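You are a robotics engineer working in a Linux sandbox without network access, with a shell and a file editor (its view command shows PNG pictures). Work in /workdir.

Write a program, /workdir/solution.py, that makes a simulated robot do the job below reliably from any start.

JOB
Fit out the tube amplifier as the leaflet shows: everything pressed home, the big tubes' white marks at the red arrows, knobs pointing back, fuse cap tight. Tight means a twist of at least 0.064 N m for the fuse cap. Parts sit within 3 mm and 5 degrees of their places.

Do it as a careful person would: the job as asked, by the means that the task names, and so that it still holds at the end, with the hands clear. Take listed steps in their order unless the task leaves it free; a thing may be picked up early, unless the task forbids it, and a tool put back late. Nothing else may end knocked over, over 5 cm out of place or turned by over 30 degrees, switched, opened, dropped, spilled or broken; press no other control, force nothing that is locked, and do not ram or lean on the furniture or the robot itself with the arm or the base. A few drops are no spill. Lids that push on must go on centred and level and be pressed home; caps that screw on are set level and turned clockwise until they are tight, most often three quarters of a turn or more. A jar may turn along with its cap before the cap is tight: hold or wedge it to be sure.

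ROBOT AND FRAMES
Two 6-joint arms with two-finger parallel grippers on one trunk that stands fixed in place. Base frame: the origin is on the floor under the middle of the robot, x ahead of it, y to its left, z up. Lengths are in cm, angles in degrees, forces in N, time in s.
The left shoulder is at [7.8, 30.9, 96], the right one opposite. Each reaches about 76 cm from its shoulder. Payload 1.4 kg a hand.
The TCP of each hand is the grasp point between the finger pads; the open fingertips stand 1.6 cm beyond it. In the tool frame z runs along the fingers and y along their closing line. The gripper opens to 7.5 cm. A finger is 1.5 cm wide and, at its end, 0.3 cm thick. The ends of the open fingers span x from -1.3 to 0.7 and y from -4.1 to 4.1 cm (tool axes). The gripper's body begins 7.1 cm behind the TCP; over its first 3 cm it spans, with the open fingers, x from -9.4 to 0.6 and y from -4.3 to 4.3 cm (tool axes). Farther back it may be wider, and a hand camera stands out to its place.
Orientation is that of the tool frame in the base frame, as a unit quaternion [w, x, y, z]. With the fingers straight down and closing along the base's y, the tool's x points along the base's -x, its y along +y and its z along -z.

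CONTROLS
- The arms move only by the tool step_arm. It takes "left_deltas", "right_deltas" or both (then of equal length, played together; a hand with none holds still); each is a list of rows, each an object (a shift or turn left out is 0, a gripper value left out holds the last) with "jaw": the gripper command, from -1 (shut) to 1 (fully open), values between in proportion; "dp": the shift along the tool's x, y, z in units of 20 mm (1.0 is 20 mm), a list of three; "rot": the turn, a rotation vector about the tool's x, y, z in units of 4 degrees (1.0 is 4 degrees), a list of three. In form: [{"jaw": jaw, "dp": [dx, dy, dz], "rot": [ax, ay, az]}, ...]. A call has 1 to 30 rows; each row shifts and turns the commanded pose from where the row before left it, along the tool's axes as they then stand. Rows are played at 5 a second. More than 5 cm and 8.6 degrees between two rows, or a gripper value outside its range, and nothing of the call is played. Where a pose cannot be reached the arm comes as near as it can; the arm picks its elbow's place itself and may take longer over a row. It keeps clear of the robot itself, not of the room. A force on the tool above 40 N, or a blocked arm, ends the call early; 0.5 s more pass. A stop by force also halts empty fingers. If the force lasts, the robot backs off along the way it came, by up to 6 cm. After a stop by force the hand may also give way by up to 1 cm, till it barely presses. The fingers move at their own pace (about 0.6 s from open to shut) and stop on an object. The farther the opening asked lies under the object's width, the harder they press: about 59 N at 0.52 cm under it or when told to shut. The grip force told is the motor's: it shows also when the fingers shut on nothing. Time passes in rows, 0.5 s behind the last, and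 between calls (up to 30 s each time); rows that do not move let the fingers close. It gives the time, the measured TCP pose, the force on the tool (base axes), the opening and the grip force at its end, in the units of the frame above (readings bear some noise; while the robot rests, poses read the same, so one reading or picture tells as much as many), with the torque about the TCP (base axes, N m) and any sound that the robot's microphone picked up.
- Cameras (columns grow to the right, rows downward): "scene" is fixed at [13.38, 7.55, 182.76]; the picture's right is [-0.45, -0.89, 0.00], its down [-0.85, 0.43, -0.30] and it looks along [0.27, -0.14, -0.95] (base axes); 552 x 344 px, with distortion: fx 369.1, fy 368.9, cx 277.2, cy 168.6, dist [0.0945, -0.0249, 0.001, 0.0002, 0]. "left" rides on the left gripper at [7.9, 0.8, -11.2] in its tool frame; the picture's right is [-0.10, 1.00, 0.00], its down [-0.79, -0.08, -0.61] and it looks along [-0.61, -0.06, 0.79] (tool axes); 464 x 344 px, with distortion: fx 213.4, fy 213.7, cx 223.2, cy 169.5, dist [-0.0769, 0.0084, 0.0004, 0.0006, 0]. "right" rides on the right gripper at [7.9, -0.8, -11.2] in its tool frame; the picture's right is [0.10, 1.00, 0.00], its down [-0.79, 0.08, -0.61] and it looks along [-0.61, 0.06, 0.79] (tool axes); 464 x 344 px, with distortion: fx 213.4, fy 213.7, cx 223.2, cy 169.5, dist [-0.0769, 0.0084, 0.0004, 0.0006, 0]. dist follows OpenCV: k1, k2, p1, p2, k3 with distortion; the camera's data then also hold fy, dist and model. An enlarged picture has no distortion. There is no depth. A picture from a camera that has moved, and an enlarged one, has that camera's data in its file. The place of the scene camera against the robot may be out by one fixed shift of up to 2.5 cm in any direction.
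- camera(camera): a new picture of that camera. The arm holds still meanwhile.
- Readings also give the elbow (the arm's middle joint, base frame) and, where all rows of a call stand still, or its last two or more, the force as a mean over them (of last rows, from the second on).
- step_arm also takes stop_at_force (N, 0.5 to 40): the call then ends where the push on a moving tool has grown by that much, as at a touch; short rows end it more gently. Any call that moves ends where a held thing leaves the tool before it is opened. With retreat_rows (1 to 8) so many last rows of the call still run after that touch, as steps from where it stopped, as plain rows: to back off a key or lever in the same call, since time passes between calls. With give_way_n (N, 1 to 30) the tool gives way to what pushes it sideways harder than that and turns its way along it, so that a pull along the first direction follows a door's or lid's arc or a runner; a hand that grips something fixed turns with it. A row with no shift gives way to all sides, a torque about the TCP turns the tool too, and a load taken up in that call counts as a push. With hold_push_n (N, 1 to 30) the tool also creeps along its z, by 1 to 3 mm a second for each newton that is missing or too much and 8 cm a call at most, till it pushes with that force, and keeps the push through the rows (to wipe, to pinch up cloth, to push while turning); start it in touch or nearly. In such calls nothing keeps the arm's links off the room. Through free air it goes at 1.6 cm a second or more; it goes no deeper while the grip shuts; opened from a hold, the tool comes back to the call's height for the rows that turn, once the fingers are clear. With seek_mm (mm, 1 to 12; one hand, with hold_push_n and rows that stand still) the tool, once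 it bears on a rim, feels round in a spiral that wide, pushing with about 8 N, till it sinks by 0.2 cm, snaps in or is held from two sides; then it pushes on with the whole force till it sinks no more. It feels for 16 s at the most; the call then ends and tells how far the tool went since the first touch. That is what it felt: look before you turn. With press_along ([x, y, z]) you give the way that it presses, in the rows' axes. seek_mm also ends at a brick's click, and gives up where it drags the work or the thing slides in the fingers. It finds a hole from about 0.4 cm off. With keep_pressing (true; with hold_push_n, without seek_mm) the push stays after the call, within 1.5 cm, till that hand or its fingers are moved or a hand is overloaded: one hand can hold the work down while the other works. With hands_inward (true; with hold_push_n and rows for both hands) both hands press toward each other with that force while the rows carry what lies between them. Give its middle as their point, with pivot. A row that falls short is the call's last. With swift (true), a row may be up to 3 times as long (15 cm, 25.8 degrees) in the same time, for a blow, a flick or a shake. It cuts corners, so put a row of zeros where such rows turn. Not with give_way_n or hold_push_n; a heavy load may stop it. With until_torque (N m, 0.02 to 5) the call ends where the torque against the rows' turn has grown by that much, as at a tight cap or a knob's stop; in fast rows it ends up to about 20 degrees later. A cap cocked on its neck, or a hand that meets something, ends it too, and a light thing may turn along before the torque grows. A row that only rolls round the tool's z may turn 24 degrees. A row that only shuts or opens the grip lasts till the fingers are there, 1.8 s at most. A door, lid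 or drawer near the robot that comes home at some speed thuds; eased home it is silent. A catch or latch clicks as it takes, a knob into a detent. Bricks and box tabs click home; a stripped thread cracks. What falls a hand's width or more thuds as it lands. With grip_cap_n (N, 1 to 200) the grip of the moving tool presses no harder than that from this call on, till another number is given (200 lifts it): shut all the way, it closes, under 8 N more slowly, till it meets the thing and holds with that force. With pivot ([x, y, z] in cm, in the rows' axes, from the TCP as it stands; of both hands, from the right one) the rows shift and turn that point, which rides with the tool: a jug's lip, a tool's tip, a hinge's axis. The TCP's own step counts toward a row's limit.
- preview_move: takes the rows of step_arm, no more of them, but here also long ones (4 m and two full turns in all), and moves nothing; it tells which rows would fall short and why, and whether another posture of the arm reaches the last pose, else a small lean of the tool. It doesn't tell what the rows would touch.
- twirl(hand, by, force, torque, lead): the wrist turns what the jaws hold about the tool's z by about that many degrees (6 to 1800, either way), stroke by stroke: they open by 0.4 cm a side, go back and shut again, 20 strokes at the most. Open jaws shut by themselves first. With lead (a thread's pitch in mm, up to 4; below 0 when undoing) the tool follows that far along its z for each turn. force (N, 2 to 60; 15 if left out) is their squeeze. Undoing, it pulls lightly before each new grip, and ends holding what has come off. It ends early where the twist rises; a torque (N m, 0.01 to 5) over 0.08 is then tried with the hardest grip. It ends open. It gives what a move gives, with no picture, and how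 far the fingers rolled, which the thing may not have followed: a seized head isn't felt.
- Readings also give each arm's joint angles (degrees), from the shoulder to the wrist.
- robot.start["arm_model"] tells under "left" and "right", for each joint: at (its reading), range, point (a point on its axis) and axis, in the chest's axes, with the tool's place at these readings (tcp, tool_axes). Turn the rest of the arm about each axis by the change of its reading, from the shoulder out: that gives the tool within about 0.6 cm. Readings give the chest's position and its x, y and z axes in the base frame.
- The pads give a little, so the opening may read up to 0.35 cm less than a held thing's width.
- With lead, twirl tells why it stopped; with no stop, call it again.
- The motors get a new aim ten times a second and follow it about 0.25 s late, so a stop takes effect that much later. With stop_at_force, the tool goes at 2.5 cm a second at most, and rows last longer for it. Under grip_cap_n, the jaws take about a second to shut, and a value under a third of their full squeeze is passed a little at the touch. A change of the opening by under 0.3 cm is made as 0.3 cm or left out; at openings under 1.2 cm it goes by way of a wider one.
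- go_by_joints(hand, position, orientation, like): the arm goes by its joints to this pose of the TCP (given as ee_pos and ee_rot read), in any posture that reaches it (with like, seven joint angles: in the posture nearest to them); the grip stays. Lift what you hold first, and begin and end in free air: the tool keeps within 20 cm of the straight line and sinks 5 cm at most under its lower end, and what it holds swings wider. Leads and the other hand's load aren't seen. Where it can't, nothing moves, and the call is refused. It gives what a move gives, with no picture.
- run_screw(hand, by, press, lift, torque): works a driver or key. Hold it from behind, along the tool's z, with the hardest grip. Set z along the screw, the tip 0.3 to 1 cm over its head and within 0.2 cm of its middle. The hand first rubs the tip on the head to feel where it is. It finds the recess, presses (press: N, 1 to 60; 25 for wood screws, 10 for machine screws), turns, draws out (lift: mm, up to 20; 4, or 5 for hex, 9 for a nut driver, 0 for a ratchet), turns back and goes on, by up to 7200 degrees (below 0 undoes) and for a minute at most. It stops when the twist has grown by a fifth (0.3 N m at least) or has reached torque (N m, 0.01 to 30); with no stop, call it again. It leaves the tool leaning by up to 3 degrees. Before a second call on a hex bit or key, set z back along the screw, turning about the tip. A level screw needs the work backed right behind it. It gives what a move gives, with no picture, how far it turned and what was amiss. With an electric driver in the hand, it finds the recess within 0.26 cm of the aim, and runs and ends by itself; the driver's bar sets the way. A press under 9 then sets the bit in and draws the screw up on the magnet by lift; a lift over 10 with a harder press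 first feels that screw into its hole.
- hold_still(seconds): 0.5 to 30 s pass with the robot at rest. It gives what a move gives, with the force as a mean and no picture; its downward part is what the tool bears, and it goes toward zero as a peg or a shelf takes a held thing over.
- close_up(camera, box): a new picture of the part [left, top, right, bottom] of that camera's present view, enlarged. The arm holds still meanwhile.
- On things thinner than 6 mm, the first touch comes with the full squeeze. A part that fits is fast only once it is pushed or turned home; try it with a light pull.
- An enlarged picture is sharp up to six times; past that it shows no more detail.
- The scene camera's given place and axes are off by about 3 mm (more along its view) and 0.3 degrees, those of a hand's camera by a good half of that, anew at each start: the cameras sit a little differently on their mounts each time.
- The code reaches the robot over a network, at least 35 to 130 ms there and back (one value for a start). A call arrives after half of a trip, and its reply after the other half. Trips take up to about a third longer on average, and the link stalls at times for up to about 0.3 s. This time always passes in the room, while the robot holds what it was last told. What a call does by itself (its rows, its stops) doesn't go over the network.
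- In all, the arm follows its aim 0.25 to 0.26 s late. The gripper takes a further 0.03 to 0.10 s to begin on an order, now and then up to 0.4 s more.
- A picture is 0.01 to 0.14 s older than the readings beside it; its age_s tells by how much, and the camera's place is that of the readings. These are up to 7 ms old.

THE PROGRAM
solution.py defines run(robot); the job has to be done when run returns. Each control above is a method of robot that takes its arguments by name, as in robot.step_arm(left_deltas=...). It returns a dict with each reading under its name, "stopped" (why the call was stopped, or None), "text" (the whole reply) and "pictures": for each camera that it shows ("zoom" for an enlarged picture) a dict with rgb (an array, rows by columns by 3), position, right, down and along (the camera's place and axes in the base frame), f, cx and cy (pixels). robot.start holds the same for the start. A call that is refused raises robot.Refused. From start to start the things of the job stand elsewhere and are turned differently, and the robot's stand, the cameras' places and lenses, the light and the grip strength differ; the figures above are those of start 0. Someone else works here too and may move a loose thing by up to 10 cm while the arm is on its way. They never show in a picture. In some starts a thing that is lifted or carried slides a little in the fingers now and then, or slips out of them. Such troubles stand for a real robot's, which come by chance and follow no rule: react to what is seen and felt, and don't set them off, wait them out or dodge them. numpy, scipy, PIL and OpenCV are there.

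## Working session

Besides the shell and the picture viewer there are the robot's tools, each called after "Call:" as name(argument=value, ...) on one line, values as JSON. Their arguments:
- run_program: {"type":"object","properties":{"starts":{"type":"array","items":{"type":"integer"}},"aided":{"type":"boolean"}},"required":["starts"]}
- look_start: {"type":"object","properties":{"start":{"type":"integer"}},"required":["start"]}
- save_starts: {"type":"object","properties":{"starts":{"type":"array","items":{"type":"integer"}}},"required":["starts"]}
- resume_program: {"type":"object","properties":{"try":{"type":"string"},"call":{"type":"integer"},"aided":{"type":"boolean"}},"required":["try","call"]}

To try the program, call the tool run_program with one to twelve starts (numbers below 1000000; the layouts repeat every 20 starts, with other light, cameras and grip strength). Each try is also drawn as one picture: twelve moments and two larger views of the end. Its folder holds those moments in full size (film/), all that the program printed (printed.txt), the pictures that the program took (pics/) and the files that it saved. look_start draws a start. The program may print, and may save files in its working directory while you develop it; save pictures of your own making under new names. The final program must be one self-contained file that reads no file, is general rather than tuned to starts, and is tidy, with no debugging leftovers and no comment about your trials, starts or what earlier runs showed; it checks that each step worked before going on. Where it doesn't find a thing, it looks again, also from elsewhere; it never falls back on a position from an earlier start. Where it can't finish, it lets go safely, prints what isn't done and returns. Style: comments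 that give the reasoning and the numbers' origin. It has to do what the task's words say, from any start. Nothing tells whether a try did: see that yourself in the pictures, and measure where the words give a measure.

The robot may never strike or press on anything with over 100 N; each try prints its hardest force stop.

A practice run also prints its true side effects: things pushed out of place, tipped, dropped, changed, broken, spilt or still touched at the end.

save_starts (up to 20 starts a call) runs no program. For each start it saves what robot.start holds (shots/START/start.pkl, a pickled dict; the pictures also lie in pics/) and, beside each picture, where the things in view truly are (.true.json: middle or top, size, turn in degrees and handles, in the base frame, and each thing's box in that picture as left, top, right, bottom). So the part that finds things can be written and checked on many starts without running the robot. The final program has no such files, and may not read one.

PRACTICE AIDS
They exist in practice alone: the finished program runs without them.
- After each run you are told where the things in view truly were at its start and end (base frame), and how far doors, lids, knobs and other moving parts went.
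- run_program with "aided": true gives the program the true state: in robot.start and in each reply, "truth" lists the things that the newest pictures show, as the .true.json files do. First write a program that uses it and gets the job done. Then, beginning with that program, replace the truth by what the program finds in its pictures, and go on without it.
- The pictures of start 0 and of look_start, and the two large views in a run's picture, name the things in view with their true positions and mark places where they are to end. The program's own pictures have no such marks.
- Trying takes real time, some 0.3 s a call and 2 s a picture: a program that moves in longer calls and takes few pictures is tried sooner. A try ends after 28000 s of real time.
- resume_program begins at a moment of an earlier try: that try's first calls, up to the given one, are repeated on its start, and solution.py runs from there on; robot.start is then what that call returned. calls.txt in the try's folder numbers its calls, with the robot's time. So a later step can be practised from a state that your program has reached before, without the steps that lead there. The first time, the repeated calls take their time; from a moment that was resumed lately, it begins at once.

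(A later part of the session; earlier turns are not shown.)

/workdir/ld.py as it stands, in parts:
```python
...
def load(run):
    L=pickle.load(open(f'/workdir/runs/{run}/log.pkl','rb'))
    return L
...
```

```bash
cd /workdir; cat x3.py; cat devlog.py; cat build.sh tv.sh
```

```text
def body(robot):
    job=Job(robot); arm=job.arms[0]; G['job']=job; G['place']=FUSE_HOLDER
    for l in LOOKOUTS[:2]: job.survey_from(arm,l)
    for s in STEPS[:3]+[(FUSE,FUSE_HOLDER)]: job.fit(*s)
    cap=job.loose(CAP)[0]; job.take(arm,cap,-40,30); arm.rise(3,.6); job.enter(FUSE_HOLDER,85); h=job.hold; foot=h.inside[:3,3]
    def seen(tag):
        arm.picture(); L=robot.last.get('truth') or []; t=[t for t in L if t['name']=='fuse cap']
        tr(tag,'foot',h.foot()-[*FUSE_HOLDER,0],'yaw %.0f'%Part(CAP,h.pose()).yaw(),'F',arm.force,'M',arm.moment,arm.opening,t and {k:v for k,v in t[0].items() if k not in('name','size','box','foot_top_z')})
    seen('in'); arm.send(arm.line(h.tool(h.foot()[:2],1.2,85),.5)); seen('down')
    arm.aim(arm.commanded_angles()+arm.strain(-3*UP,foot),2); seen('push'); arm.relax(); seen('relaxed'); job.watch()
    z=h.foot()[2]
    for force in (10,10,10,10,10,16,25,200):
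        arm.grip(0,grip_cap_n=force); arm.send([arm.command]*5); tr('stroke',force,arm.reply['left_gripper_force'])
        for yaw in (55,25,-5,-35):
            arm.send(arm.line(h.tool(FUSE_HOLDER,h.foot()[2]-.1,yaw),.5,4)); seen(' turn')
        z=h.foot()[2]; arm.relax(); arm.grip(3.0,grip_cap_n=200); arm.rise(2)
        arm.travel([lifted(h.tool(FUSE_HOLDER,z,25),2),lifted(h.tool(FUSE_HOLDER,z,85),2)]); job.look(arm); arm.glide(h.tool(FUSE_HOLDER,z,85)); arm.settle(h.tool(FUSE_HOLDER,z,85),rows=8)
        arm.close_up(hull(CAP,h.pose(),-1,2.4,.4)); robot.note(tag='cap',clock=robot.clock)
    arm.rise(4)
def run(robot): dev(robot,body)

import pickle,time,traceback
np.set_printoptions(linewidth=200,suppress=True,precision=2)
KIT0=np.array([58,0,80.36])
TR=[]; G={'depth':0}
def tr(*a): TR.append('%6.1f '%G['robot'].clock+'  '*G['depth']+' '.join(str(x) for x in a))
class Log:
    def __init__(s,robot):
        s.r=robot; s.start=robot.start; s.Refused=robot.Refused; s.log=[('start',{},s.strip(robot.start))]; s.n=0; s.last=robot.start; s.clock=0.; G['robot']=s; s.pics=0
    def strip(s,r):
        o={k:v for k,v in r.items()}; o['pictures']={k:dict(v) for k,v in r.get('pictures',{}).items()}
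        for v in o['pictures'].values(): v['png']=cv2.imencode('.png',v.pop('rgb'))[1].tobytes()
        return o
    def __getattr__(s,n):
        def f(**k):
            r=getattr(s.r,n)(**k); s.n+=1; s.last=r; s.clock=r.get('clock',s.clock); s.log.append((n,k,s.strip(r))); s.pics+=n!='step_arm'
            if r.get('stopped') or r.get('heard'): tr('!!',s.n,r.get('stopped'),r.get('heard'))
            return r
        return f
    def note(s,**k): s.log.append(('note',pickle.loads(pickle.dumps(k)),{}))
    def save(s):
        pickle.dump(s.log,open('log.pkl','wb')); open('trace.txt','w').write('\n'.join(TR)+'\n')
def deg(g): return np.r_[g[:3],np.degrees(g[3:])]
TNAME={'output tube':'output tube','rectifier tube':'rectifier tube','driver tube':'driver tube','shield':'tube shield','fuse':'cartridge fuse','fuse cap':'fuse cap','knob':'pointer knob'}
def truth(kind,T):
    """estimate minus truth: foot xyz, yaw; true tilt"""
    L=G['robot'].last.get('truth'); c=apply(T,[0,0,kind.length/2]); best=None
    for t in L if isinstance(L,list) else []:
        d=c-(np.array(t['centre'])-KIT0)
        if t['name']==TNAME[kind.name] and (best is None or np.linalg.norm(d)<np.linalg.norm(best[0])): best=d,t
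    if best is None: return ''
    d,t=best; y=wrap(np.degrees(np.arctan2(T[1,0],T[0,0]))-t['yaw']-(90 if kind is KNOB else 270))
    return 'err %s %s tilt %s'%(d,'yaw %.1f'%y if kind.mark is not None else 'tyaw %s'%t['yaw'],t['tilt'])
def ps(T): return '%s y%.1f t%.1f'%(T[:3,3],np.degrees(np.arctan2(T[1,0],T[0,0])),np.degrees(np.arccos(min(T[2,2],1))))
def hook(cls,name,after=None,before=None,nest=False):
    f=getattr(cls,name) if cls else globals()[name]
    def g(*a,**k):
        if before: before(*a,**k)
        G['depth']+=nest
        try: r=f(*a,**k)
        except Trouble as e:
            if not hasattr(e,'seen'): e.seen=1; tr('TROUBLE',name,e)
            raise
        finally: G['depth']-=nest
        if after: after(r,*a,**k)
        return r
    setattr(cls,name,g) if cls else globals().__setitem__(name,g)
def _fe(r,*a,**k): G['fit']=r
hook(None,'fit_edges',_fe); hook(None,'locate_edges',_fe)
def _bl(r,*a): G.setdefault('surprise',[]).append(round(float(r[2]),1))
hook(None,'blend',_bl)
def _me(r,*a,**k): G['meas']=r; G['surprise']=[]
hook(None,'measure',_me)
def fs(): return 'sh %.2f/%d'%(G['fit'].share,G['fit'].hits)
def _pre(j,arm): G['pre']=arm.tool()
def _look(r,j,arm):
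    G['inn']=deg(gap(arm.tool(),G['pre'])); G['robot'].note(tag='look',camera=arm.camera(),tool=arm.tool(),opening=arm.opening,side=arm.side,posts=j.posts(),clock=G['robot'].clock)
    if r is None or np.abs(G['inn'][:3]).max()>.25 or G['fit'].share<.7: tr('look',r is not None,fs(),'inn',G['inn'])
hook(Job,'look',_look,_pre)
def _ins(r,j,arm,part,*a,**k):
    G['robot'].note(tag='inspect',camera=arm.camera(),tool=arm.tool(),opening=arm.opening,side=arm.side,kind=part.kind.name,pose=part.pose,ok=r,posts=j.posts(part),clock=G['robot'].clock)
    tr('inspect',part.kind.name,r,fs(),G['surprise'],'M' if G['meas'] and G['meas'][2] else '-',ps(part.pose),truth(part.kind,part.pose))
hook(Job,'inspect',_ins)
def _wa(r,j):
    h=j.hold; G['robot'].note(tag='watch',camera=h.arm.camera(),tool=h.arm.tool(),opening=h.arm.opening,side=h.arm.side,kind=h.part.kind.name,pose=h.pose(),posts=j.posts(),clock=G['robot'].clock)
    tr('watch',fs(),G['surprise'],'M' if G['meas'] and G['meas'][2] else '-',ps(h.pose()),truth(h.part.kind,h.pose()),'| raw',G['meas'] and deg(gap(G['meas'][0],h.pose())))
hook(Job,'watch',_wa)
hook(Job,'fit',before=lambda j,kind,place:(G.update(job=j,place=place),tr('=====',kind.name,place,'call',G['robot'].n)))
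hook(Job,'choose',lambda r,*a:tr('choose',ps(r[0].pose),r[1].side,r[2:]))
hook(Job,'survey_from',before=lambda j,arm,l:tr('survey',arm.side,l))
hook(Job,'take',lambda r,j,arm,*a:tr('taken',arm.opening,'inside',j.hold.inside[:3,3]))
def _ft(tag):
    def f(r,arm,*a,**k):
        h=G.get('job') and G['job'].hold
        if h: tr(tag,h.foot()-[*G['place'],0],'F',arm.force)
    return f
hook(Arm,'land',_ft('land')); hook(Arm,'aim',_ft(' aim'))
hook(Job,'press',lambda r,*a:tr('pressed',r))
def _ls(arm,way,gain):
    d=arm.commanded_angles()-arm.q-arm.lead(way)
    if (np.abs(d)>FRICTION+np.radians(.6)).any(): tr('RESYNC',np.degrees(d),'sag',np.degrees(arm.sag))
hook(Arm,'learn_sag',before=_ls); hook(Arm,'bear_down',_ft('bore'))
def dev(robot,body):
    robot=Log(robot); t=time.process_time()
    try: body(robot)
    except Exception: tr(traceback.format_exc()); print(traceback.format_exc()[-100:])
    finally: tr('END calls',robot.n,'pics',robot.pics,'cpu',round(time.process_time()-t)); robot.save()
#!/bin/bash
# build.sh exp.py : src + dev logger + experiment;  no argument: the final program
cd /workdir
cat src/[a-z]_*.py > solution.py
if [ -n "$1" ]; then cat devlog.py "$@" >> solution.py; fi
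python3 -m py_compile solution.py
#!/bin/bash
# tv.sh run from to : trace between clock times
grep -E '^ *[0-9]+\.[0-9] ' /workdir/runs/$1/trace.txt | awk -v a=$2 -v b=$3 '$1>=a && $1<=b' | sed 's/stopped in row [0-9]* (.* hand): //; s/; the commanded pose is now the measured one//; s/ | raw.*//; s/  */ /g' | cut -c1-${W:-150}
```

```bash
cd /workdir; cat src/c_kit.py src/e_parts.py src/f_plan.py
```

```text
# ------------------------------------------------------------------ the kit
# The kit's own shape, measured by fitting it to many hand-camera views. Its frame has the origin in the middle
# of the chassis top, x toward the back (the transformers), y to the left, z up. Where the kit stands, and
# where its parts are, is found anew in the pictures.

MAT_Z = -5.06
MAT = (-16.1, 10.1, -34.1, 34.1)                       # x from, to, y from, to
CHASSIS = (-10.0, 10.0, -17.0, 17.0, MAT_Z, -0.06)     # the same, then z from, to; the print lies 0.06 above the top
TRANSFORMERS = [(4.4, 9.8, 6.7, 15.3, 0.0, 6.6), (4.4, 9.4, -3.5, 3.5, 0.0, 5.4)]
STANDS = {"output": (-15.0, -10.0, 20.0, 32.5, MAT_Z, -3.4), "rectifier": (-7.5, -2.5, 27.5, 32.5, MAT_Z, -3.4),
          "fuse": (-6.0, -3.0, 20.0, 23.0, MAT_Z, -3.76), "driver": (-0.3, 3.3, -33.8, -19.5, MAT_Z, -3.81)}
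LEAFLET = (12.0, 30.0, -18.0, 18.0, MAT_Z, 8.0)        # its foot; higher up it leans away
RECTIFIER_SOCKET, OUTPUT_SOCKETS = (0.0, 13.0), [(0.0, 0.0), (0.0, 6.5)]
DRIVER_SOCKETS = [(6.0, -12.5), (0.0, -6.5), (0.0, -12.5)]
FUSE_HOLDER = (-6.6, 13.0)
SHAFTS = [(-6.6, 4.5), (-6.6, -1.0), (-6.6, -6.5), (-6.6, -12.0)]
OCTAL_TOP, NOVAL_TOP, HOLDER_TOP, SHAFT_TOP = 1.5, 0.84, 2.13, 1.42
BOXES = [CHASSIS, *TRANSFORMERS, *STANDS.values()]
# Upright cylinders as x, y, radius, z from, to.
FIXED_POSTS = ([(*xy, 1.7, 0.0, OCTAL_TOP) for xy in [RECTIFIER_SOCKET] + OUTPUT_SOCKETS]
               + [(*xy, 1.1, 0.0, NOVAL_TOP) for xy in DRIVER_SOCKETS] + [(*FUSE_HOLDER, 0.85, 0.0, 1.3),
                                                                           (*FUSE_HOLDER, 0.55, 0.0, HOLDER_TOP)]
               + [(*xy, 0.35, 0.0, SHAFT_TOP) for xy in SHAFTS])


def within(points, box, margin):
    return ((points[..., :2] > np.array(box[0:4:2]) - margin) & (points[..., :2] < np.array(box[1:4:2]) + margin)).all(-1)


def outline(x0, x1, y0, y1, z, pitch, **style):
    """The sides of a level rectangle, anticlockwise from above: right, back, left, front."""
    corners = [(x0, y0, z), (x1, y0, z), (x1, y1, z), (x0, y1, z)]
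    return [line(corners[i], corners[(i + 1) % 4], pitch, **style) for i in range(4)]


def kit_edges():
    """Every edge of the bare kit that shows well in any light."""
    pieces = [line((-4.1, -16, 0), (-4.1, 16, 0), look=DARK_LINE, width=0.1)]     # the printed red line
    angle = np.radians(np.linspace(-135, 135, 11))                                # the scale round each shaft
    spokes = np.stack([np.cos(angle), np.sin(angle), 0 * angle], 1)
    pieces += [Edges(np.array([*xy, 0]) + 1.55 * spokes, spokes, DARK_LINE, 0.07, 1.5) for xy in SHAFTS]
    for x, y in [RECTIFIER_SOCKET] + OUTPUT_SOCKETS:
        arrow = [(x - 1.73, y, 0), (x - 2.63, y + 0.41, 0), (x - 2.63, y - 0.41, 0)]
        pieces += [line(arrow[i], arrow[(i + 1) % 3], 0.42, look=LIGHTER) for i in range(3)]
        pieces += [circle((x, y, OCTAL_TOP - 0.03), 0.992, 12), circle((x, y, OCTAL_TOP + 0.02), 1.718, 16, weight=0.5)]
    pieces += [circle((*xy, NOVAL_TOP), 0.625, 10, look=LIGHTER) for xy in DRIVER_SOCKETS]
    pieces += [circle((*FUSE_HOLDER, HOLDER_TOP), 0.28, 8, look=LIGHTER, weight=0.5),
               circle((*FUSE_HOLDER, 0.04), 0.86, 12, side=1, look=LIGHTER)]
    right, back, left, front = outline(*CHASSIS[:4], -0.095, 0.6, look=DARKER)
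    back.look, back.weight = np.full(len(back), STEP), back.weight * 0.3          # against table or leaflet
    pieces += [right, back, left, front]
    pieces += outline(*MAT, MAT_Z, 0.8, look=LESS_BLUE)
    for stand in STANDS.values():
        pieces += outline(*stand[:4], stand[5], 0.65)
    return joined(pieces)


KIT_EDGES = kit_edges()


def hidden(eye, points, posts):
    """Which points are out of sight from the eye, behind the kit's boxes or behind upright posts."""
    ray = points - eye
    ray = np.where(np.abs(ray) < 1e-9, 1e-9, ray)
    end = 1 - 0.25 / np.linalg.norm(ray, axis=1)       # a point is not hidden by the surface that it lies on
    covered = np.zeros(len(points), bool)
    for box in BOXES:
        a, b = (np.array(box[0::2]) + 0.05 - eye) / ray, (np.array(box[1::2]) - 0.05 - eye) / ray
        enter, leave = np.minimum(a, b).max(1), np.maximum(a, b).min(1)
        covered |= (enter < leave) & (enter < end) & (leave > 0)
    flat = (ray[:, :2] ** 2).sum(1)
    for x, y, radius, z0, z1 in posts:
        to = np.array([x, y]) - eye[:2]
        middle = ray[:, :2] @ to / flat
        half2 = middle ** 2 - (to @ to - radius ** 2) / flat
        half = np.sqrt(np.maximum(half2, 0))
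        a, b = (z0 - eye[2]) / ray[:, 2], (z1 - 0.03 - eye[2]) / ray[:, 2]
        enter, leave = np.maximum(middle - half, np.minimum(a, b)), np.minimum(middle + half, np.maximum(a, b))
        covered |= (half2 > 0) & (enter < leave) & (enter < end) & (leave > 0)
    return covered


def kit_model(camera, posts, covered=None):
    """The model for fit_edges whose six parameters move the camera (given in the kit's frame)."""
    def model(x, chosen):
        T = moved(camera, x)
        if chosen is None:
            eye, points = T[:3, 3], KIT_EDGES.points
            seen = apply(inverse(T), points)
            keep = (seen[:, 2] > 3) & (((eye - points) * KIT_EDGES.facing).sum(1) >= 0)
            keep &= ~hidden(eye, points, FIXED_POSTS + posts)
            chosen = KIT_EDGES[keep if covered is None else keep & ~covered(seen)]
        return chosen.placed(inverse(T)), chosen
    return model


def find_kit(shot):
    """The kit's pose in the base frame from a picture taken from above, with the share of edges that agree.

    The picture is laid flat at about table height, and a plan of the blue mat with the pale chassis on it is
    tried at every place and turn. Fitting the edges then gives the true height, from the kit's known size.
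    """
    cell, height = 1.0, 77.0
    xs, ys = np.arange(0, 120, cell), np.arange(-75, 75, cell)
    grid = np.stack(np.broadcast_arrays(xs[:, None], ys[None, :], height), -1)
    pixels = shot.pixels(apply(inverse(shot.told), grid))
    red, green, blue = np.moveaxis(shot.sample(pixels) + 8, -1, 0)
    inside = shot.holds(pixels, 0)
    mat = (np.clip((blue / red - 1.1) * 3, 0, 1) * inside).astype(np.float32)
    pale = (np.clip(np.minimum(blue, green) / 60 - 0.8, 0, 1) * (blue > 0.55 * red) * (1 - mat) * inside).astype(np.float32)
    span = np.arange(-42, 43) * cell
    plan = np.stack(np.broadcast_arrays(span[:, None], span[None, :], 0.0), -1)

    best = []
    for yaw in range(-180, 180, 4):
        local = plan @ turn_z(yaw)
        top = within(local, CHASSIS, 0)
        want_mat = np.where(within(local, MAT, 0), 1.0 - 2 * top, -1.0 * within(local, MAT, 4))
        score = cv2.filter2D(mat, -1, np.float32(want_mat), borderType=cv2.BORDER_CONSTANT)
        score += 0.5 * cv2.filter2D(pale, -1, np.float32(top), borderType=cv2.BORDER_CONSTANT)
        i, j = np.unravel_index(score.argmax(), score.shape)
        best.append((score[i, j], yaw, xs[i], ys[j]))
    _, yaw, x, y = max(best)
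    guess = pose(turn_z(yaw), (x, y, height - MAT_Z - 1.5))

    def model(x, chosen):
        camera = inverse(moved(guess, x)) @ shot.told
        return kit_model(camera, [])(np.zeros(6), chosen)

    sight = unit(guess[:3, 3] - shot.told[:3, 3])
    covariance = np.diag(np.array([1.5, 1.5, 1.0, 0.005, 0.005, 0.04]) ** 2)
    covariance[:3, :3] += 4.0 ** 2 * np.outer(sight, sight)       # the height was a guess
    fit = locate_edges([shot], model, np.zeros(6), covariance, 30)
    found = moved(guess, fit.x)
    return pose(turn([0, 0, turn_vector(found[:3, :3])[2]]), found[:3, 3]), fit.share


# ------------------------------------------------------------------ the parts
# Every part is round. Its frame has the origin at its foot, z up its axis and x toward its white mark.

@dataclass(eq=False)
class Kind:
    """One kind of part. Shapes and colours were measured in enlarged pictures, the fits by touch."""
    name: str
    length: float
    radius: float
    rims: list              # radius, height, radius of the core that hides the rim's far side, weight
    walls: list             # radius, height from, to, weight
    probe: tuple            # radius and height of a ring of plain colour
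    tint: tuple             # that colour over the mat's, as red/green, blue/green and green
    stand: str = None       # which stand has holes for it
    lift: float = 0.0       # how high that stand holds its foot
    mark: np.ndarray = None     # the white mark's corners, anticlockwise as seen


def big_tube(name, length, tint, stand):
    return Kind(name, length, 1.65,
                rims=[(1.634, 1.41, 9, 2), (1.65, 3.33, 9, 1), (1.49, 3.585, 9, 0.5), (0.795, 4.215, 9, 1),
                      (1.275, 4.185, 0.9, 1), (1.275, length - 1.775, 9, 1)],
                walls=[(1.63, 1.6, 3.2, 2), (0.803, 4.4, length - 3.2, 0.7)], probe=(1.64, 2.3), tint=tint, stand=stand, lift=0.18,
                mark=np.array([(1.625, -0.33, 1.6), (1.625, 0.33, 1.6), (1.625, 0.33, 3.25), (1.625, -0.33, 3.25)]))


OUTPUT = big_tube("output tube", 10.2, (1.53, 0.54, 0.66), "output")
RECTIFIER = big_tube("rectifier tube", 8.0, (2.02, 0.39, 0.7), "rectifier")
DRIVER = Kind("driver tube", 5.4, 1.0, rims=[(0.535, 1.54, 9, 1), (0.86, 1.5, 0.62, 1), (0.855, 4.26, 9, 1)],
              walls=[(0.547, 1.7, 3.6, 1)], probe=(0.55, 2.2), tint=(1.35, 0.74, 0.6), stand="driver", lift=0.5)
SHIELD = Kind("shield", 6.0, 1.29, rims=[(1.286, 6.0, 0, 1), (0.581, 6.0, 0, 1), (1.282, 0.0, 9, 0.7)],
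              walls=[(1.284, 0.3, 5.8, 0.3)], probe=(0.93, 6.0), tint=(1.35, 0.67, 2.07))
FUSE = Kind("fuse", 3.2, 0.32, rims=[(0.316, 3.17, 0, 1), (0.315, 2.57, 9, 1), (0.315, 0.63, 9, 1), (0.315, 0.02, 9, 1)],
            walls=[(0.317, 0.05, 0.6, 1), (0.29, 0.75, 2.5, 1), (0.317, 2.65, 3.1, 1)], probe=(0.3, 2.9), tint=(1.46, 0.59, 1.33),
            stand="fuse")
CAP = Kind("fuse cap", 2.4, 1.05, rims=[(1.021, 0.0, 9, 1), (0.933, 2.4, 0, 0.7)], walls=[(1.023, 0.1, 2.2, 1)],
           probe=(1.02, 1.2), tint=(4.1, 0.88, 0.28))
KNOB = Kind("knob", 2.0, 1.25, rims=[(1.24, 0.0, 9, 2), (1.246, 0.31, 1.1, 1), (0.925, 2.02, 0, 0.5)],
            walls=[(1.243, 0.03, 0.28, 2), (1.031, 0.5, 1.8, 0.5)], probe=(1.03, 1.1), tint=(1.2, 0.84, 0.41),
            mark=np.array([(0.12, -0.136, 2.04), (0.95, -0.136, 2.04), (0.95, 0.136, 2.04), (0.12, 0.136, 2.04)]))


class View:
    """What the camera can see from one place: its pose in the kit's frame, and what stands in its way."""

    def __init__(self, camera, posts, covered=None):
        self.camera, self.posts, self.covered = camera, posts, covered
        self.eye, self.inward = camera[:3, 3], inverse(camera)

    def sees(self, points):
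        seen = apply(self.inward, points)
        clear = (seen[:, 2] > 3) & ~hidden(self.eye, points, self.posts)
        return clear if self.covered is None else clear & ~self.covered(seen)

    def colours(self, shot, points):
        """The colours at these points; NaN where one isn't in sight."""
        pixels = shot.pixels(apply(self.inward, points))
        return np.where((self.sees(points) & shot.holds(pixels))[:, None], shot.sample(pixels), np.nan)


def part_edges(kind, eye, pitch=0.2, marked=False):
    """The edges that a part shows to an eye (given in the part's frame)."""
    distance = max(np.hypot(*eye[:2]), 2.0)
    pieces = []
    for radius, z, core, weight in kind.rims:
        rim = circle((0, 0, z), radius, int(max(2 * np.pi * radius / pitch, 10)), weight=weight)
        core = 9 if eye[2] < z + 1 else core
        pieces.append(rim[(rim.points[:, 0] > radius ** 2 / distance) | (np.abs(rim.points[:, 1]) > core)])
    for radius, low, high, weight in kind.walls:
        x = radius ** 2 / distance
        pieces += [line((x, y, low), (x, y, high), pitch, weight=weight) for y in np.sqrt(radius ** 2 - x * x) * np.array([-1, 1])]
    edges = joined(pieces).placed(pose(turn([0, 0, np.arctan2(eye[1], eye[0])])))
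    if marked and kind.mark is not None and mark_faces(kind, eye):
        sides = [line(a, b, 0.1, look=DARKER, weight=2) for a, b in zip(kind.mark, np.roll(kind.mark, -1, 0))]
        edges = joined([edges] + [side for side in sides if len(side) > 7])
    return edges


def mark_faces(kind, eye):
    normal = unit(np.cross(kind.mark[1] - kind.mark[0], kind.mark[2] - kind.mark[1]))
    return normal @ unit(eye - kind.mark.mean(0)) > (0.06 if normal[2] > 0.5 else 0.3)


def part_model(kind, part, view, marked=False):
    """The model for fit_edges whose six parameters move the part (given in the kit's frame)."""
    def model(x, chosen):
        T = moved(part, x)
        if chosen is None:
            chosen = part_edges(kind, apply(inverse(T), view.eye), marked=marked)
            chosen = chosen[view.sees(apply(T, chosen.points))]
        return chosen.placed(view.inward @ T), chosen
    return model


def in_sight(kind, part, view):
    """The share of a part's edges that nothing hides."""
    edges = part_edges(kind, apply(inverse(part), view.eye), 0.5)
    return np.average(view.sees(apply(part, edges.points)), weights=edges.weight)


def support(xy):
    """The height of what a part would stand on at these places: the mat, or the table 0.9 cm below it."""
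    return np.where(within(xy, MAT, 0), MAT_Z + 0.1, MAT_Z - 0.8)


def part_scores(shot, view, kinds, places):
    """For each kind and place (x, y), from 0 to 1: how well the picture shows such a part standing there."""
    smooth = cv2.GaussianBlur(shot.rgb, (0, 0), max(1.0, shot.f[0] / 330))
    smooth /= 25 + cv2.blur(smooth.mean(2), (7, 7))[..., None]
    gx, gy = (cv2.Sobel(smooth, -1, *order) * max(1.0, shot.f[0] / 330) / 8 for order in ((1, 0), (0, 1)))
    tensor = np.dstack([(a * b).mean(2) for a, b in ((gx, gx), (gx, gy), (gy, gy))])
    eye, scores = view.eye, []
    toward = unit(np.c_[eye[:2] - places, np.zeros(len(places))])
    axes = np.stack([toward, np.cross(UP, toward), np.broadcast_to(UP, toward.shape)], 1) @ view.camera[:3, :3]
    for kind in kinds:
        feet = np.c_[places, support(places) + kind.lift]
        edges = part_edges(kind, np.array([np.linalg.norm(eye[:2] - places.mean(0)) + 2, 0, eye[2] - MAT_Z]), 0.45)
        edges = edges[edges.points[:, 2] > (1.3 if kind is FUSE else -1)]       # the fuse's foot is in its block
        seen = np.float32(apply(view.inward, feet)[:, None] + edges.points @ axes)
        at = np.float32(shot.pixels(seen))
        tx, ty = np.moveaxis(unit(shot.pixels(seen + 0.02 * np.float32(edges.along @ axes)) - at), 2, 0)
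        xx, xy, yy = np.moveaxis(cv2.remap(tensor, at, None, cv2.INTER_LINEAR), 2, 0)
        across = np.sqrt(np.maximum(xx * ty * ty - 2 * xy * tx * ty + yy * tx * tx, 0))
        along = np.sqrt(np.maximum(xx + yy - across ** 2, 0))
        weight = edges.weight * (shot.holds(at) & ~view.covered(seen.reshape(-1, 3)).reshape(at.shape[:2]))
        fit = np.clip((across - 1.5 * along) / 0.025, 0, 1)
        scores.append((fit * weight).sum(1) / np.maximum(weight.sum(1), 0.8 * edges.weight.sum()))
    return np.array(scores)


def mat_colour(shot, view):
    """The mat's colour in this light, which serves as the white balance."""
    grid = np.stack(np.meshgrid(np.arange(MAT[0] + 0.6, MAT[1]), np.arange(MAT[2] + 0.6, MAT[3]), [MAT_Z]), -1).reshape(-1, 3)
    colours = view.colours(shot, grid[~within(grid, CHASSIS, 1)])
    return np.nanmedian(colours, 0) + 4 if np.isfinite(colours).any() else np.array([58.0, 64.0, 76.0])


def off_colour(kind, part, shot, view, mat):
    """How far a part's colour is from its kind's, in units of what light and shade do to it."""
    angle = np.arctan2(*(view.eye - part[:3, 3])[1::-1]) + np.radians(np.linspace(-65, 65, 14))
    ring = np.stack([kind.probe[0] * np.cos(angle), kind.probe[0] * np.sin(angle), kind.probe[1] + 0 * angle], 1)
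    colours = view.colours(shot, part[:3, 3] + ring)
    if np.isfinite(colours[:, 0]).sum() < 5:
        return 2.0
    red, green, blue = (np.nanmedian(colours, 0) + 4) / mat
    return np.linalg.norm(np.log(np.array([red / green, blue / green, green]) / kind.tint) / [0.13, 0.15, 0.4])


def candidates(shot, view, kinds):
    """(score, kind, pose) wherever the picture may show one of these kinds standing beside the chassis."""
    xs, ys = np.arange(MAT[0] - 10, MAT[1] + 5, 0.2), np.arange(MAT[2] - 10, MAT[3] + 10, 0.2)
    places = np.stack(np.meshgrid(xs, ys, indexing="ij"), -1)
    seen = apply(view.inward, np.dstack([places, np.full(places.shape[:2], MAT_Z + 2)]))
    near = shot.holds(shot.pixels(seen), -10) & (seen[..., 2] > 6) & (seen[..., 2] < 42) & ~within(places, CHASSIS, 0.8)
    if not near.any():
        return []
    found = []
    for kind, scores in zip(kinds, part_scores(shot, view, kinds, places[near])):
        grid = np.zeros(near.shape, np.float32)
        grid[near] = scores
        peaks = (grid > 0.42) & (grid == cv2.dilate(grid, np.ones((9, 9))))
        found += [(score, kind, pose(None, (*xy, support(xy) + kind.lift))) for score, xy in zip(grid[peaks], places[peaks])]
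    return found


def find_mark(kind, part, shot, view):
    """The turn (degrees) that brings a part's mark to where the picture shows a white bar on dark, or None."""
    a, b, _, d = kind.mark
    along, across = sorted([b - a, d - a], key=np.linalg.norm, reverse=True)
    bar = kind.mark.mean(0) + np.outer(np.linspace(-0.3, 0.3, 5), along)
    if kind is KNOB:
        flanks = [bar + side * across for side in (-1.1, 1.1)]
    else:
        flanks = [bar @ turn_z(side) for side in (-21, 21)]
    patch = np.vstack([bar - 0.2 * across, bar + 0.2 * across, *flanks])
    turns = np.arange(-180, 180, 2)
    poses = [part @ pose(turn_z(degrees)) for degrees in turns]
    white = view.colours(shot, np.vstack([apply(T, patch) for T in poses])).min(1).reshape(len(turns), 4, -1) + 10
    white[[not mark_faces(kind, apply(inverse(T), view.eye)) for T in poses]] = np.nan
    contrast = np.nan_to_num(np.log(white[:, :2].min(1) / white[:, 2:].max(1)))
    contrast = np.sort(contrast, 1)[:, 1:].mean(1)
    best = turns[contrast.argmax()]
    if contrast.max() < 0.35:
        return None
    near = (np.abs(wrap(turns - best)) < 20) & (contrast > contrast.max() / 2)
    return best + wrap(turns[near] - best).mean()


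# ------------------------------------------------------------------ room for the hand

@lru_cache
def hand_points(opening):
    """Points over the fingers, the gripper's body, the wrist and the camera, in the tool frame."""
    points = []
    for z in np.arange(1.6, -7.2, -0.55):
        back = np.interp(-z, [-1.6, 0, 2.8, 3.9, 4.6], [-0.4, -1.8, -4.6, -6.6, -9.3])
        thickness = np.interp(-z, [-1.6, 0, 3, 7.1], [0.35, 0.75, 1.8, 3.2])
        points += [(x, side * (opening / 2 + y), z) for x in np.linspace(back, 0.7, int(2 - back)) for y in (0, thickness)
                   for side in (-1, 1)]

    def block(x, y, z):
        grid = np.stack(np.meshgrid(*(np.linspace(a, b, int((b - a) / 1.1) + 2) for a, b in (x, y, z))), -1).reshape(-1, 3)
        return grid[((grid == grid.min(0)) | (grid == grid.max(0))).any(1)]

    return np.vstack([points, block((-9.4, 0.7), (-4.4, 4.4), (-10.1, -7.1)), block((-8.5, 0.0), (-3.6, 3.6), (-24, -10.1)),
                      block((6.8, 10.0), (-2.4, 2.4), (-13.8, -10.6)), block((0.0, 7.0), (-1.5, 1.5), (-15.0, -12.5))])


def clearance(points, posts):
    """The least distance from these points (kit's frame) to the mat, the kit's boxes and the posts."""
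    least = points[:, 2].min() - MAT_Z
    for box in BOXES + [LEAFLET]:
        out = np.maximum(np.array(box[0::2]) - points, points - np.array(box[1::2]))
        least = min(least, (np.linalg.norm(np.maximum(out, 0), axis=1) + np.minimum(out.max(1), 0)).min())
    for x, y, radius, z0, z1 in FIXED_POSTS + posts:
        out = np.stack([np.hypot(points[:, 0] - x, points[:, 1] - y) - radius, points[:, 2] - z1], 1)
        least = min(least, (np.linalg.norm(np.maximum(out, 0), axis=1) + np.minimum(out.max(1), 0)).min())
    return least


def lifted(T, height):
    return pose(T[:3, :3], T[:3, 3] + height * UP)


def ease(arm, tool):
    """How freely the arm stands at a pose: degrees to the nearest joint limit (stretched counts as one), or -1."""
    q = arm.calibration.motors(tool, np.zeros(6), arm.chain.rest)
    return -1.0 if q is None else arm.chain.room(q)


def route(arm, goal, posts, load=()):
    """Poses that take the hand, with the points of its load, up, across and down to goal; None if there are none."""
    start = arm.tool()
    body = np.vstack([hand_points(arm.opening), np.reshape(load, (-1, 3))])
    ends = min(2.0, clearance(apply(start, body), posts), clearance(apply(goal, body), posts))

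    def raised(T, height):
        """A pose over T; where the arm is too short for that, the fingers point farther forward."""
        for lean in (0, 7, 14, 21):
            via = lifted(T, max(0, height - T[2, 3])) @ pose(turn([0, -np.radians(lean), 0]))
            if ease(arm, via) > 12:
                return via
        return T

    def free(a, b):
        qa, qb = (arm.calibration.motors(T, np.zeros(6), arm.chain.rest) for T in (a, b))
        count = int(np.linalg.norm(a[:3, 3] - b[:3, 3]) / 1.5 + np.degrees(np.abs(qa - qb).max()) / 8) + 2
        return min(clearance(apply(arm.calibration.tool(qa + (qb - qa) * t, np.zeros(6)), body), posts)
                   for t in np.linspace(0, 1, count))

    heights = sorted(((a, b) for a in range(0, 25, 4) for b in range(0, 25, 4)), key=sum)
    tried, best = set(), (-np.inf, None)
    for a, b in heights:
        key = (max(a, start[2, 3]), max(b, goal[2, 3]))
        if key in tried:
            continue
        tried.add(key)
        over_start, over_goal = raised(start, a), raised(goal, b)
        room = free(over_start, over_goal)
        if room > best[0] and min(free(start, over_start), free(over_goal, goal)) > ends - 0.4:
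            best = room, [via for via, end in ((over_start, start), (over_goal, goal)) if via[2, 3] > end[2, 3]] + [goal]
            if room > 2.0:
                break
    return best[1] if best[0] > 0.8 else None
```

```bash
cd /workdir; W=210 ./tv.sh 020_start12 330 700 | sed "s/'centre'/c/; s/'yaw'/y/; s/'tilt'/t/" | tail -70
```

```text
 341.0 stroke 10 11.0
 343.6 turn foot [-0.01 0.02 1.84] yaw 56 F [ 1. -1.6 0.7] M [0.02 0.03 0.04] 2.03 {c: [51.5, 13.0, 83.3], y: -154.0, t: 0}
 346.2 turn foot [-0.01 0.03 1.83] yaw 26 F [ 0.2 -0.1 -1.2] M [ 0.02 -0.02 0.04] 2.03 {c: [51.5, 13.0, 83.3], y: 176.0, t: 0}
 348.9 turn foot [-0.02 0.01 1.71] yaw -4 F [-2.9 0.3 0.1] M [ 0.06 -0.08 0.06] 2.03 {c: [51.5, 13.0, 83.3], y: 146.0, t: 0}
 351.5 turn foot [-0. -0.01 1.73] yaw -35 F [-2.9 0.2 0.3] M [ 0. -0.09 0.05] 2.03 {c: [51.5, 13.0, 83.3], y: 116.0, t: 0}
 353.2 aim [-0.01 -0.02 1.74] F [-0.6 -0.4 -0.3]
 361.7 RESYNC [ 0.07 0.52 -0.92 0.92 0.25 0.27] sag [-0.02 -0.66 0.01 -0.46 0.93 0.11]
 369.0 stroke 10 11.7
 371.6 turn foot [0.1 0.09 1.87] yaw 56 F [ 1.5 -2. -0.9] M [ 0.01 -0.02 0. ] 2.0 {c: [51.5, 13.0, 83.3], y: 87.0, t: 0}
 374.2 turn foot [0.1 0.02 1.84] yaw 26 F [ 3.4 -0.5 -0.8] M [0.03 0.05 0.02] 2.0 {c: [51.5, 13.0, 83.2], y: 57.0, t: 0}
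 376.9 turn foot [ 0.06 -0.05 1.76] yaw -5 F [-2.3 -0.2 -0.2] M [ 0.05 -0.11 0.03] 2.0 {c: [51.5, 13.0, 83.2], y: 27.0, t: 0}
 379.5 turn foot [ 0.04 -0.1 1.74] yaw -35 F [-2.4 0. -0.4] M [0.01 0.01 0.03] 2.0 {c: [51.5, 13.0, 83.2], y: -2.0, t: 0}
 381.1 aim [ 0.04 -0.12 1.78] F [-1. 0.2 0. ]
 397.0 stroke 10 12.2
 399.6 turn foot [-0.04 0.03 1.73] yaw 56 F [ 1.2 -1.2 0.3] M [0.01 0.01 0.03] 2.03 {c: [51.5, 13.0, 83.2], y: -31.0, t: 0}
 402.2 turn foot [-0.05 0.03 1.65] yaw 26 F [ 0. -0.9 1.2] M [-0.01 -0.03 0.01] 2.03 {c: [51.5, 13.0, 83.2], y: -61.0, t: 0}
 404.9 turn foot [-0.06 0.02 1.58] yaw -4 F [-1.5 -0.2 0.9] M [-0.09 0.04 0.01] 2.03 {c: [51.5, 13.0, 83.2], y: -90.0, t: 0}
 407.5 turn foot [0.01 0.02 1.56] yaw -35 F [-2.4 1.1 0.1] M [-0.03 -0.08 0.01] 2.03 {c: [51.5, 13.0, 83.2], y: -120.0, t: 0}
 409.2 aim [-0.01 0. 1.62] F [-0.8 -0.2 -0.4]
 425.4 stroke 10 9.0
 428.0 turn foot [0.03 0.03 1.84] yaw 55 F [ 1.5 -1.5 -0.1] M [-0.01 -0.02 0. ] 2.05 {c: [51.5, 13.0, 83.2], y: -150.0, t: 0}
 430.7 turn foot [0.02 0.03 1.81] yaw 25 F [ 1.9 -1.7 -0.9] M [ 0.06 -0.02 0. ] 2.05 {c: [51.5, 13.0, 83.2], y: 180.0, t: 0}
 433.3 turn foot [-0.01 -0. 1.7 ] yaw -5 F [-2.1 0.6 0.7] M [-0.04 0. 0.04] 2.05 {c: [51.5, 13.0, 83.2], y: 150.0, t: 0}
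 436.0 turn foot [ 0.02 -0.03 1.68] yaw -35 F [-1.9 -0.3 0.3] M [ 0.01 -0.01 0.03] 2.05 {c: [51.5, 13.0, 83.2], y: 120.0, t: 0}
 437.6 aim [ 0.02 -0.06 1.74] F [2. 0.1 0.2]
 453.5 stroke 16 14.9
 456.1 turn foot [0.11 0.07 1.84] yaw 56 F [ 1.7 -1.1 0. ] M [-0.03 0.02 0.05] 2.0 {c: [51.5, 13.0, 83.2], y: 90.0, t: 0}
 458.7 turn foot [0.13 0.01 1.81] yaw 25 F [ 0.5 -1.2 0.3] M [ 0.05 0.01 -0.01] 2.0 {c: [51.5, 13.0, 83.1], y: 60.0, t: 0}
 461.4 turn foot [ 0.07 -0.07 1.71] yaw -4 F [-2.4 0.6 0.3] M [-0.03 -0.04 0.02] 2.0 {c: [51.5, 13.0, 83.1], y: 31.0, t: 0}
 464.0 turn foot [ 0.06 -0.12 1.72] yaw -35 F [-2.2 0.7 0.3] M [-0.02 -0.04 0.03] 2.0 {c: [51.5, 13.0, 83.1], y: 0.0, t: 0}
 465.6 aim [ 0.04 -0.15 1.73] F [-1.4 0.3 -0.8]
 481.3 stroke 25 26.1
 483.9 turn foot [-0.02 0.04 2.1 ] yaw 55 F [-0.8 -0.8 0.1] M [-0.04 -0.06 0.01] 2.0 {c: [51.5, 13.0, 83.1], y: -29.0, t: 0}
 486.5 turn foot [-0.02 0.02 2.07] yaw 26 F [ 1.6 -1.2 1. ] M [0.05 0.06 0.02] 2.0 {c: [51.5, 13.0, 83.1], y: -58.0, t: 0}
 489.2 turn foot [-0.06 -0.02 1.98] yaw -4 F [-1.6 0.8 1.2] M [-0.09 0.04 0.01] 2.0 {c: [51.5, 13.0, 83.1], y: -87.0, t: 0}
 491.8 turn foot [-0. -0.01 1.94] yaw -34 F [-4.2 0.5 0.6] M [-0.04 0.08 -0.04] 2.0 {c: [51.5, 13.0, 83.1], y: -117.0, t: 0}
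 493.4 aim [-0. -0.03 2. ] F [ 0.5 -0.3 -0.7]
 509.1 stroke 200 53.9
 511.7 turn foot [ 0.1 -0. 2.08] yaw 56 F [ 2.9 -1.1 0.8] M [-0.03 0.01 0.02] 1.98 {c: [51.5, 13.0, 83.1], y: -146.0, t: 0}
 514.3 turn foot [ 0.11 -0.05 2.04] yaw 26 F [ 1.1 -1.4 -0.2] M [-0.06 -0.04 0.04] 1.98 {c: [51.5, 13.0, 83.1], y: -176.0, t: 0}
 517.0 turn foot [ 0.08 -0.12 1.95] yaw -4 F [-1.7 0.1 0.1] M [-0.12 0. 0.02] 1.98 {c: [51.5, 13.0, 83.1], y: 154.0, t: 0}
 519.6 turn foot [ 0.02 -0.16 1.92] yaw -34 F [-2.6 -0.2 -0.3] M [-0.02 0.12 0.05] 1.98 {c: [51.4, 13.0, 83.1], y: 124.0, t: 0}
 521.3 aim [ 0.02 -0.19 1.97] F [ 1.4 -0.6 0.2]
 524.0 RESYNC [ 0.14 -0.03 -0.66 0.77 0.32 0. ] sag [-0.01 -0.88 0.56 -0.97 0.7 -0.14]
 529.8 RESYNC [-0.13 -0.35 1.05 -0.92 -0.22 0.05] sag [-0.01 -0.88 0.56 -0.97 0.7 -0.14]
 536.1 END calls 412 pics 192 cpu 44
```

```bash
cd /workdir; ls runs/020_start12 runs/020_start12/film; cat runs/020_start12/printed.txt | tail; W=210 ./tv.sh 020_start12 225 341 | sed "s/'centre'/c/; s/'yaw'/y/; s/'tilt'/t/" | tail -42
```

```text
runs/020_start12:
calls.txt
film
film.png
log.pkl
pics
printed.txt
solution.py
trace.txt

runs/020_start12/film:
00_0s.png
01_36s.png
02_63s.png
03_87s.png
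04_111s.png
05_143s.png
06_180s.png
07_228s.png
08_289s.png
09_362s.png
10_448s.png
11_536s.png
 228.3 taken 1.98 inside [ 1.13 -0.02 2.54]
 238.0 look True sh 0.92/375 inn [-0.13 -0.32 -0.07 -0.12 -0.01 -0.32]
 238.0 watch sh 0.85/55 [1.1] - [-6.76 12.73 4.61] y84.6 t0.6 err [-0.05 0.04 -0.03] tyaw -5.0 tilt 1
 243.3 watch sh 0.85/55 [1.0] - [-6.6 13.1 3. ] y85.0 t0.2 err [-0.1 -0. -0.04] tyaw -5.0 tilt 0
 247.4 land [ 0. -0.07 2.16] F [-2.4 1.3 2.6]
 248.6 aim [-0.02 -0.05 2.13] F [-1.6 0.7 5.7]
 250.1 aim [ 0.01 -0.07 2.21] F [-1.8 0.5 0. ]
 254.7 watch sh 0.84/54 [1.0] - [-6.74 13.1 2.51] y84.9 t0.4 err [-0.04 0.1 -0.03] tyaw -5.0 tilt 0
 258.9 land [ 0.04 -0.05 2.17] F [-1.9 0.7 1.4]
 260.0 aim [-0. -0. 2.1] F [ 0.2 -0.2 4.9]
 261.6 aim [-0.01 -0.01 2.22] F [ 0.2 -0.5 -0.5]
 266.2 watch sh 0.86/56 [1.1] - [-6.37 13.01 3.03] y84.9 t0.4 err [-0.08 0.02 -0.01] tyaw -5.0 tilt 1
 270.3 land [0.01 0.2 2.18] F [-0.9 0. 2.3]
 271.4 aim [-0.02 0.23 2.14] F [-0.5 0.6 6.5]
 273.0 aim [0.02 0.23 2.21] F [-0.6 0.4 0.8]
 277.6 watch sh 0.87/56 [1.2] - [-6.46 13.11 2.79] y85.0 t0.3 err [-0.06 0.02 -0.05] tyaw -5.0 tilt 0
 281.7 land [0.04 0.14 2.19] F [-0.6 0.3 2. ]
 282.8 aim [-0.01 0.15 2.12] F [-1.2 1.3 6.4]
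 284.4 aim [0.03 0.15 2.22] F [-0.4 -0.5 -0.1]
 289.0 watch sh 0.88/57 [1.2] - [-6.66 12.93 2.97] y85.1 t0.1 err [-0.06 0.04 -0.07] tyaw -5.0 tilt 0
 293.1 land [-0.24 -0.12 2.19] F [-4.2 1.3 2.3]
 294.2 aim [-0.26 -0.06 2.15] F [-1.3 -0.3 7.6]
 295.8 aim [-0.19 -0.08 2.26] F [ 1.1 -1.4 1.3]
 300.4 watch sh 0.87/56 [1.2] - [-6.84 13.07 2.41] y84.8 t0.6 err [-0.03 0.06 -0.03] tyaw -5.0 tilt 1
 304.5 land [-0.02 -0. 2.16] F [-0.6 0.5 1.2]
 305.6 aim [-0.09 -0. 1.69] F [ 1.2 -1. 5.4]
 305.6 in foot [-0.09 -0. 1.69] yaw 85 F [ 1.2 -1. 5.4] M [-0.08 -0.16 -0.02] 1.98 {c: [51.5, 13.0, 83.3], y: -4.0, t: 0}
 307.1 down foot [-0.01 -0.04 1.79] yaw 85 F [ 2.8 -0.4 0.6] M [0.09 0.24 0.02] 1.98 {c: [51.4, 13.0, 83.3], y: -5.0, t: 0}
 308.3 aim [-0.04 -0.02 1.76] F [ 2.8 -1.9 4. ]
 308.3 push foot [-0.04 -0.02 1.76] yaw 85 F [ 2.8 -1.9 4. ] M [0.15 0.3 0.03] 1.98 {c: [51.4, 13.0, 83.3], y: -5.0, t: 1}
 309.9 aim [ 0.01 -0.03 1.8 ] F [ 3.8 -2.1 1.2]
 309.9 relaxed foot [ 0.01 -0.03 1.8 ] yaw 85 F [ 3.8 -2.1 1.2] M [0.12 0.28 0.01] 1.98 {c: [51.4, 13.0, 83.3], y: -5.0, t: 0}
 309.9 watch sh 0.84/54 [1.6] - [-6.61 13.01 1.75] y84.7 t0.4 err [-0.01 0.02 0.01] tyaw -5.0 tilt 0
 312.9 stroke 10 13.9
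 315.6 turn foot [0.07 0.04 1.78] yaw 56 F [ 1.4 -0.7 -0.2] M [0.05 0.02 0.03] 2.03 {c: [51.5, 13.0, 83.3], y: -36.0, t: 0}
 318.2 turn foot [0.09 0.01 1.74] yaw 26 F [ 1.2 -0.8 -1.9] M [-0.07 0.03 -0.01] 2.03 {c: [51.5, 13.0, 83.3], y: -66.0, t: 0}
 320.9 turn foot [ 0.04 -0.04 1.64] yaw -4 F [-2.8 0.7 -0.2] M [-0.09 -0.08 0. ] 2.03 {c: [51.5, 13.0, 83.3], y: -95.0, t: 0}
 323.5 turn foot [ 0.02 -0.1 1.67] yaw -35 F [-1.3 -0.6 -0.5] M [-0.05 0.06 0.01] 2.03 {c: [51.4, 13.0, 83.3], y: -125.0, t: 0}
 325.2 aim [ 0.02 -0.11 1.7 ] F [-0.2 -0.3 -1.6]
 341.0 stroke 10 11.0
```

```bash
cd /workdir; W=210 ./tv.sh 020_start13 330 700 | grep -E "stroke|!!|yaw -3|in foot|down foot|push foot" | sed "s/'centre'/c/; s/'yaw'/y/; s/'tilt'/t/" | tail -42; python3 - <<'E'
import pickle
L=pickle.load(open('runs/020_start12/log.pkl','rb'))
for n,k,r in L[::-1]:
    if r.get('truth'):
        for t in r['truth']:
            if 'fuse' in t['name']: print(t)
        print([t['name'] for t in r['truth']])
        break
E
```

```text
 389.3 in foot [-0.1 0.08 1.66] yaw 85 F [-1.4 0.4 3.8] M [-0.09 -0.16 0. ] 1.98 {c: [51.4, 13.0, 83.3], y: -4.0, t: 0}
 390.5 down foot [-0.06 0.02 1.76] yaw 85 F [ 1.9 -0.7 2. ] M [0.1 0.22 0.01] 1.98 {c: [51.4, 13.0, 83.3], y: -5.0, t: 0}
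 391.8 push foot [-0.07 0.02 1.71] yaw 85 F [0.9 1.1 4.6] M [ 0.1 0.17 -0.03] 1.98 {c: [51.4, 13.0, 83.3], y: -5.0, t: 0}
 396.2 stroke 10 13.2
 406.7 turn foot [ 0.02 -0.03 1.68] yaw -35 F [-2.9 1.3 -0.6] M [ 0.01 -0.08 0.02] 2.05 {c: [51.4, 13.0, 83.3], y: -123.0, t: 0}
 424.2 stroke 10 10.3
 434.7 turn foot [ 0.01 -0. 1.72] yaw -35 F [-2.5 0.9 -0.2] M [ 0.03 -0.09 0.01] 2.05 {c: [51.4, 13.0, 83.3], y: 116.0, t: 0}
 452.2 stroke 10 8.4
 462.7 turn foot [ 0.07 -0.17 1.41] yaw -35 F [-0.8 -1. 0.3] M [0.01 0.04 0.01] 2.01 {c: [51.4, 13.0, 83.2], y: -2.0, t: 0}
 480.3 stroke 10 11.8
 490.8 turn foot [ 0.03 -0.08 1.35] yaw -35 F [-1.7 0.1 0.4] M [-0.03 0.08 0.03] 2.05 {c: [51.4, 13.0, 83.2], y: -120.0, t: 0}
 508.3 stroke 10 14.6
 518.8 turn foot [ 0.04 -0.03 1.38] yaw -35 F [-2.2 0.4 -0.6] M [ 0. -0.02 0.03] 2.05 {c: [51.4, 13.0, 83.2], y: 118.0, t: 0}
 536.5 stroke 16 15.5
 547.0 turn foot [0.02 0. 1.39] yaw -35 F [-1.1 -0.2 -0.3] M [-0.03 0. 0.03] 1.98 {c: [51.4, 13.0, 83.1], y: -1.0, t: 0}
 564.6 stroke 25 25.6
 575.2 turn foot [ 0.08 -0.17 1.43] yaw -35 F [-1.7 0. -0.6] M [ 0. -0.04 0.06] 1.98 {c: [51.4, 13.0, 83.1], y: -118.0, t: 0}
 592.0 stroke 200 54.2
 602.4 turn foot [-0.01 0.04 1.22] yaw -35 F [-1.8 0. -0.3] M [-0.04 -0.12 0.05] 1.98 {c: [51.5, 13.0, 83.1], y: 124.0, t: 0}
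{'name': 'fuse cap', 'centre': [51.5, 13.0, 83.1], 'size': [2.1, 2.1, 2.4], 'yaw': 124.0, 'tilt': 0, 'foot_top_z': [81.9, 84.3]}
['rectifier tube', 'output tube', 'output tube', 'driver tube', 'driver tube', 'driver tube', 'tube shield', 'tube shield', 'tube shield', 'fuse cap', 'pointer knob', 'pointer knob', 'pointer knob', 'pointer knob', 'amplifier chassis', 'amplifier kit board']
```

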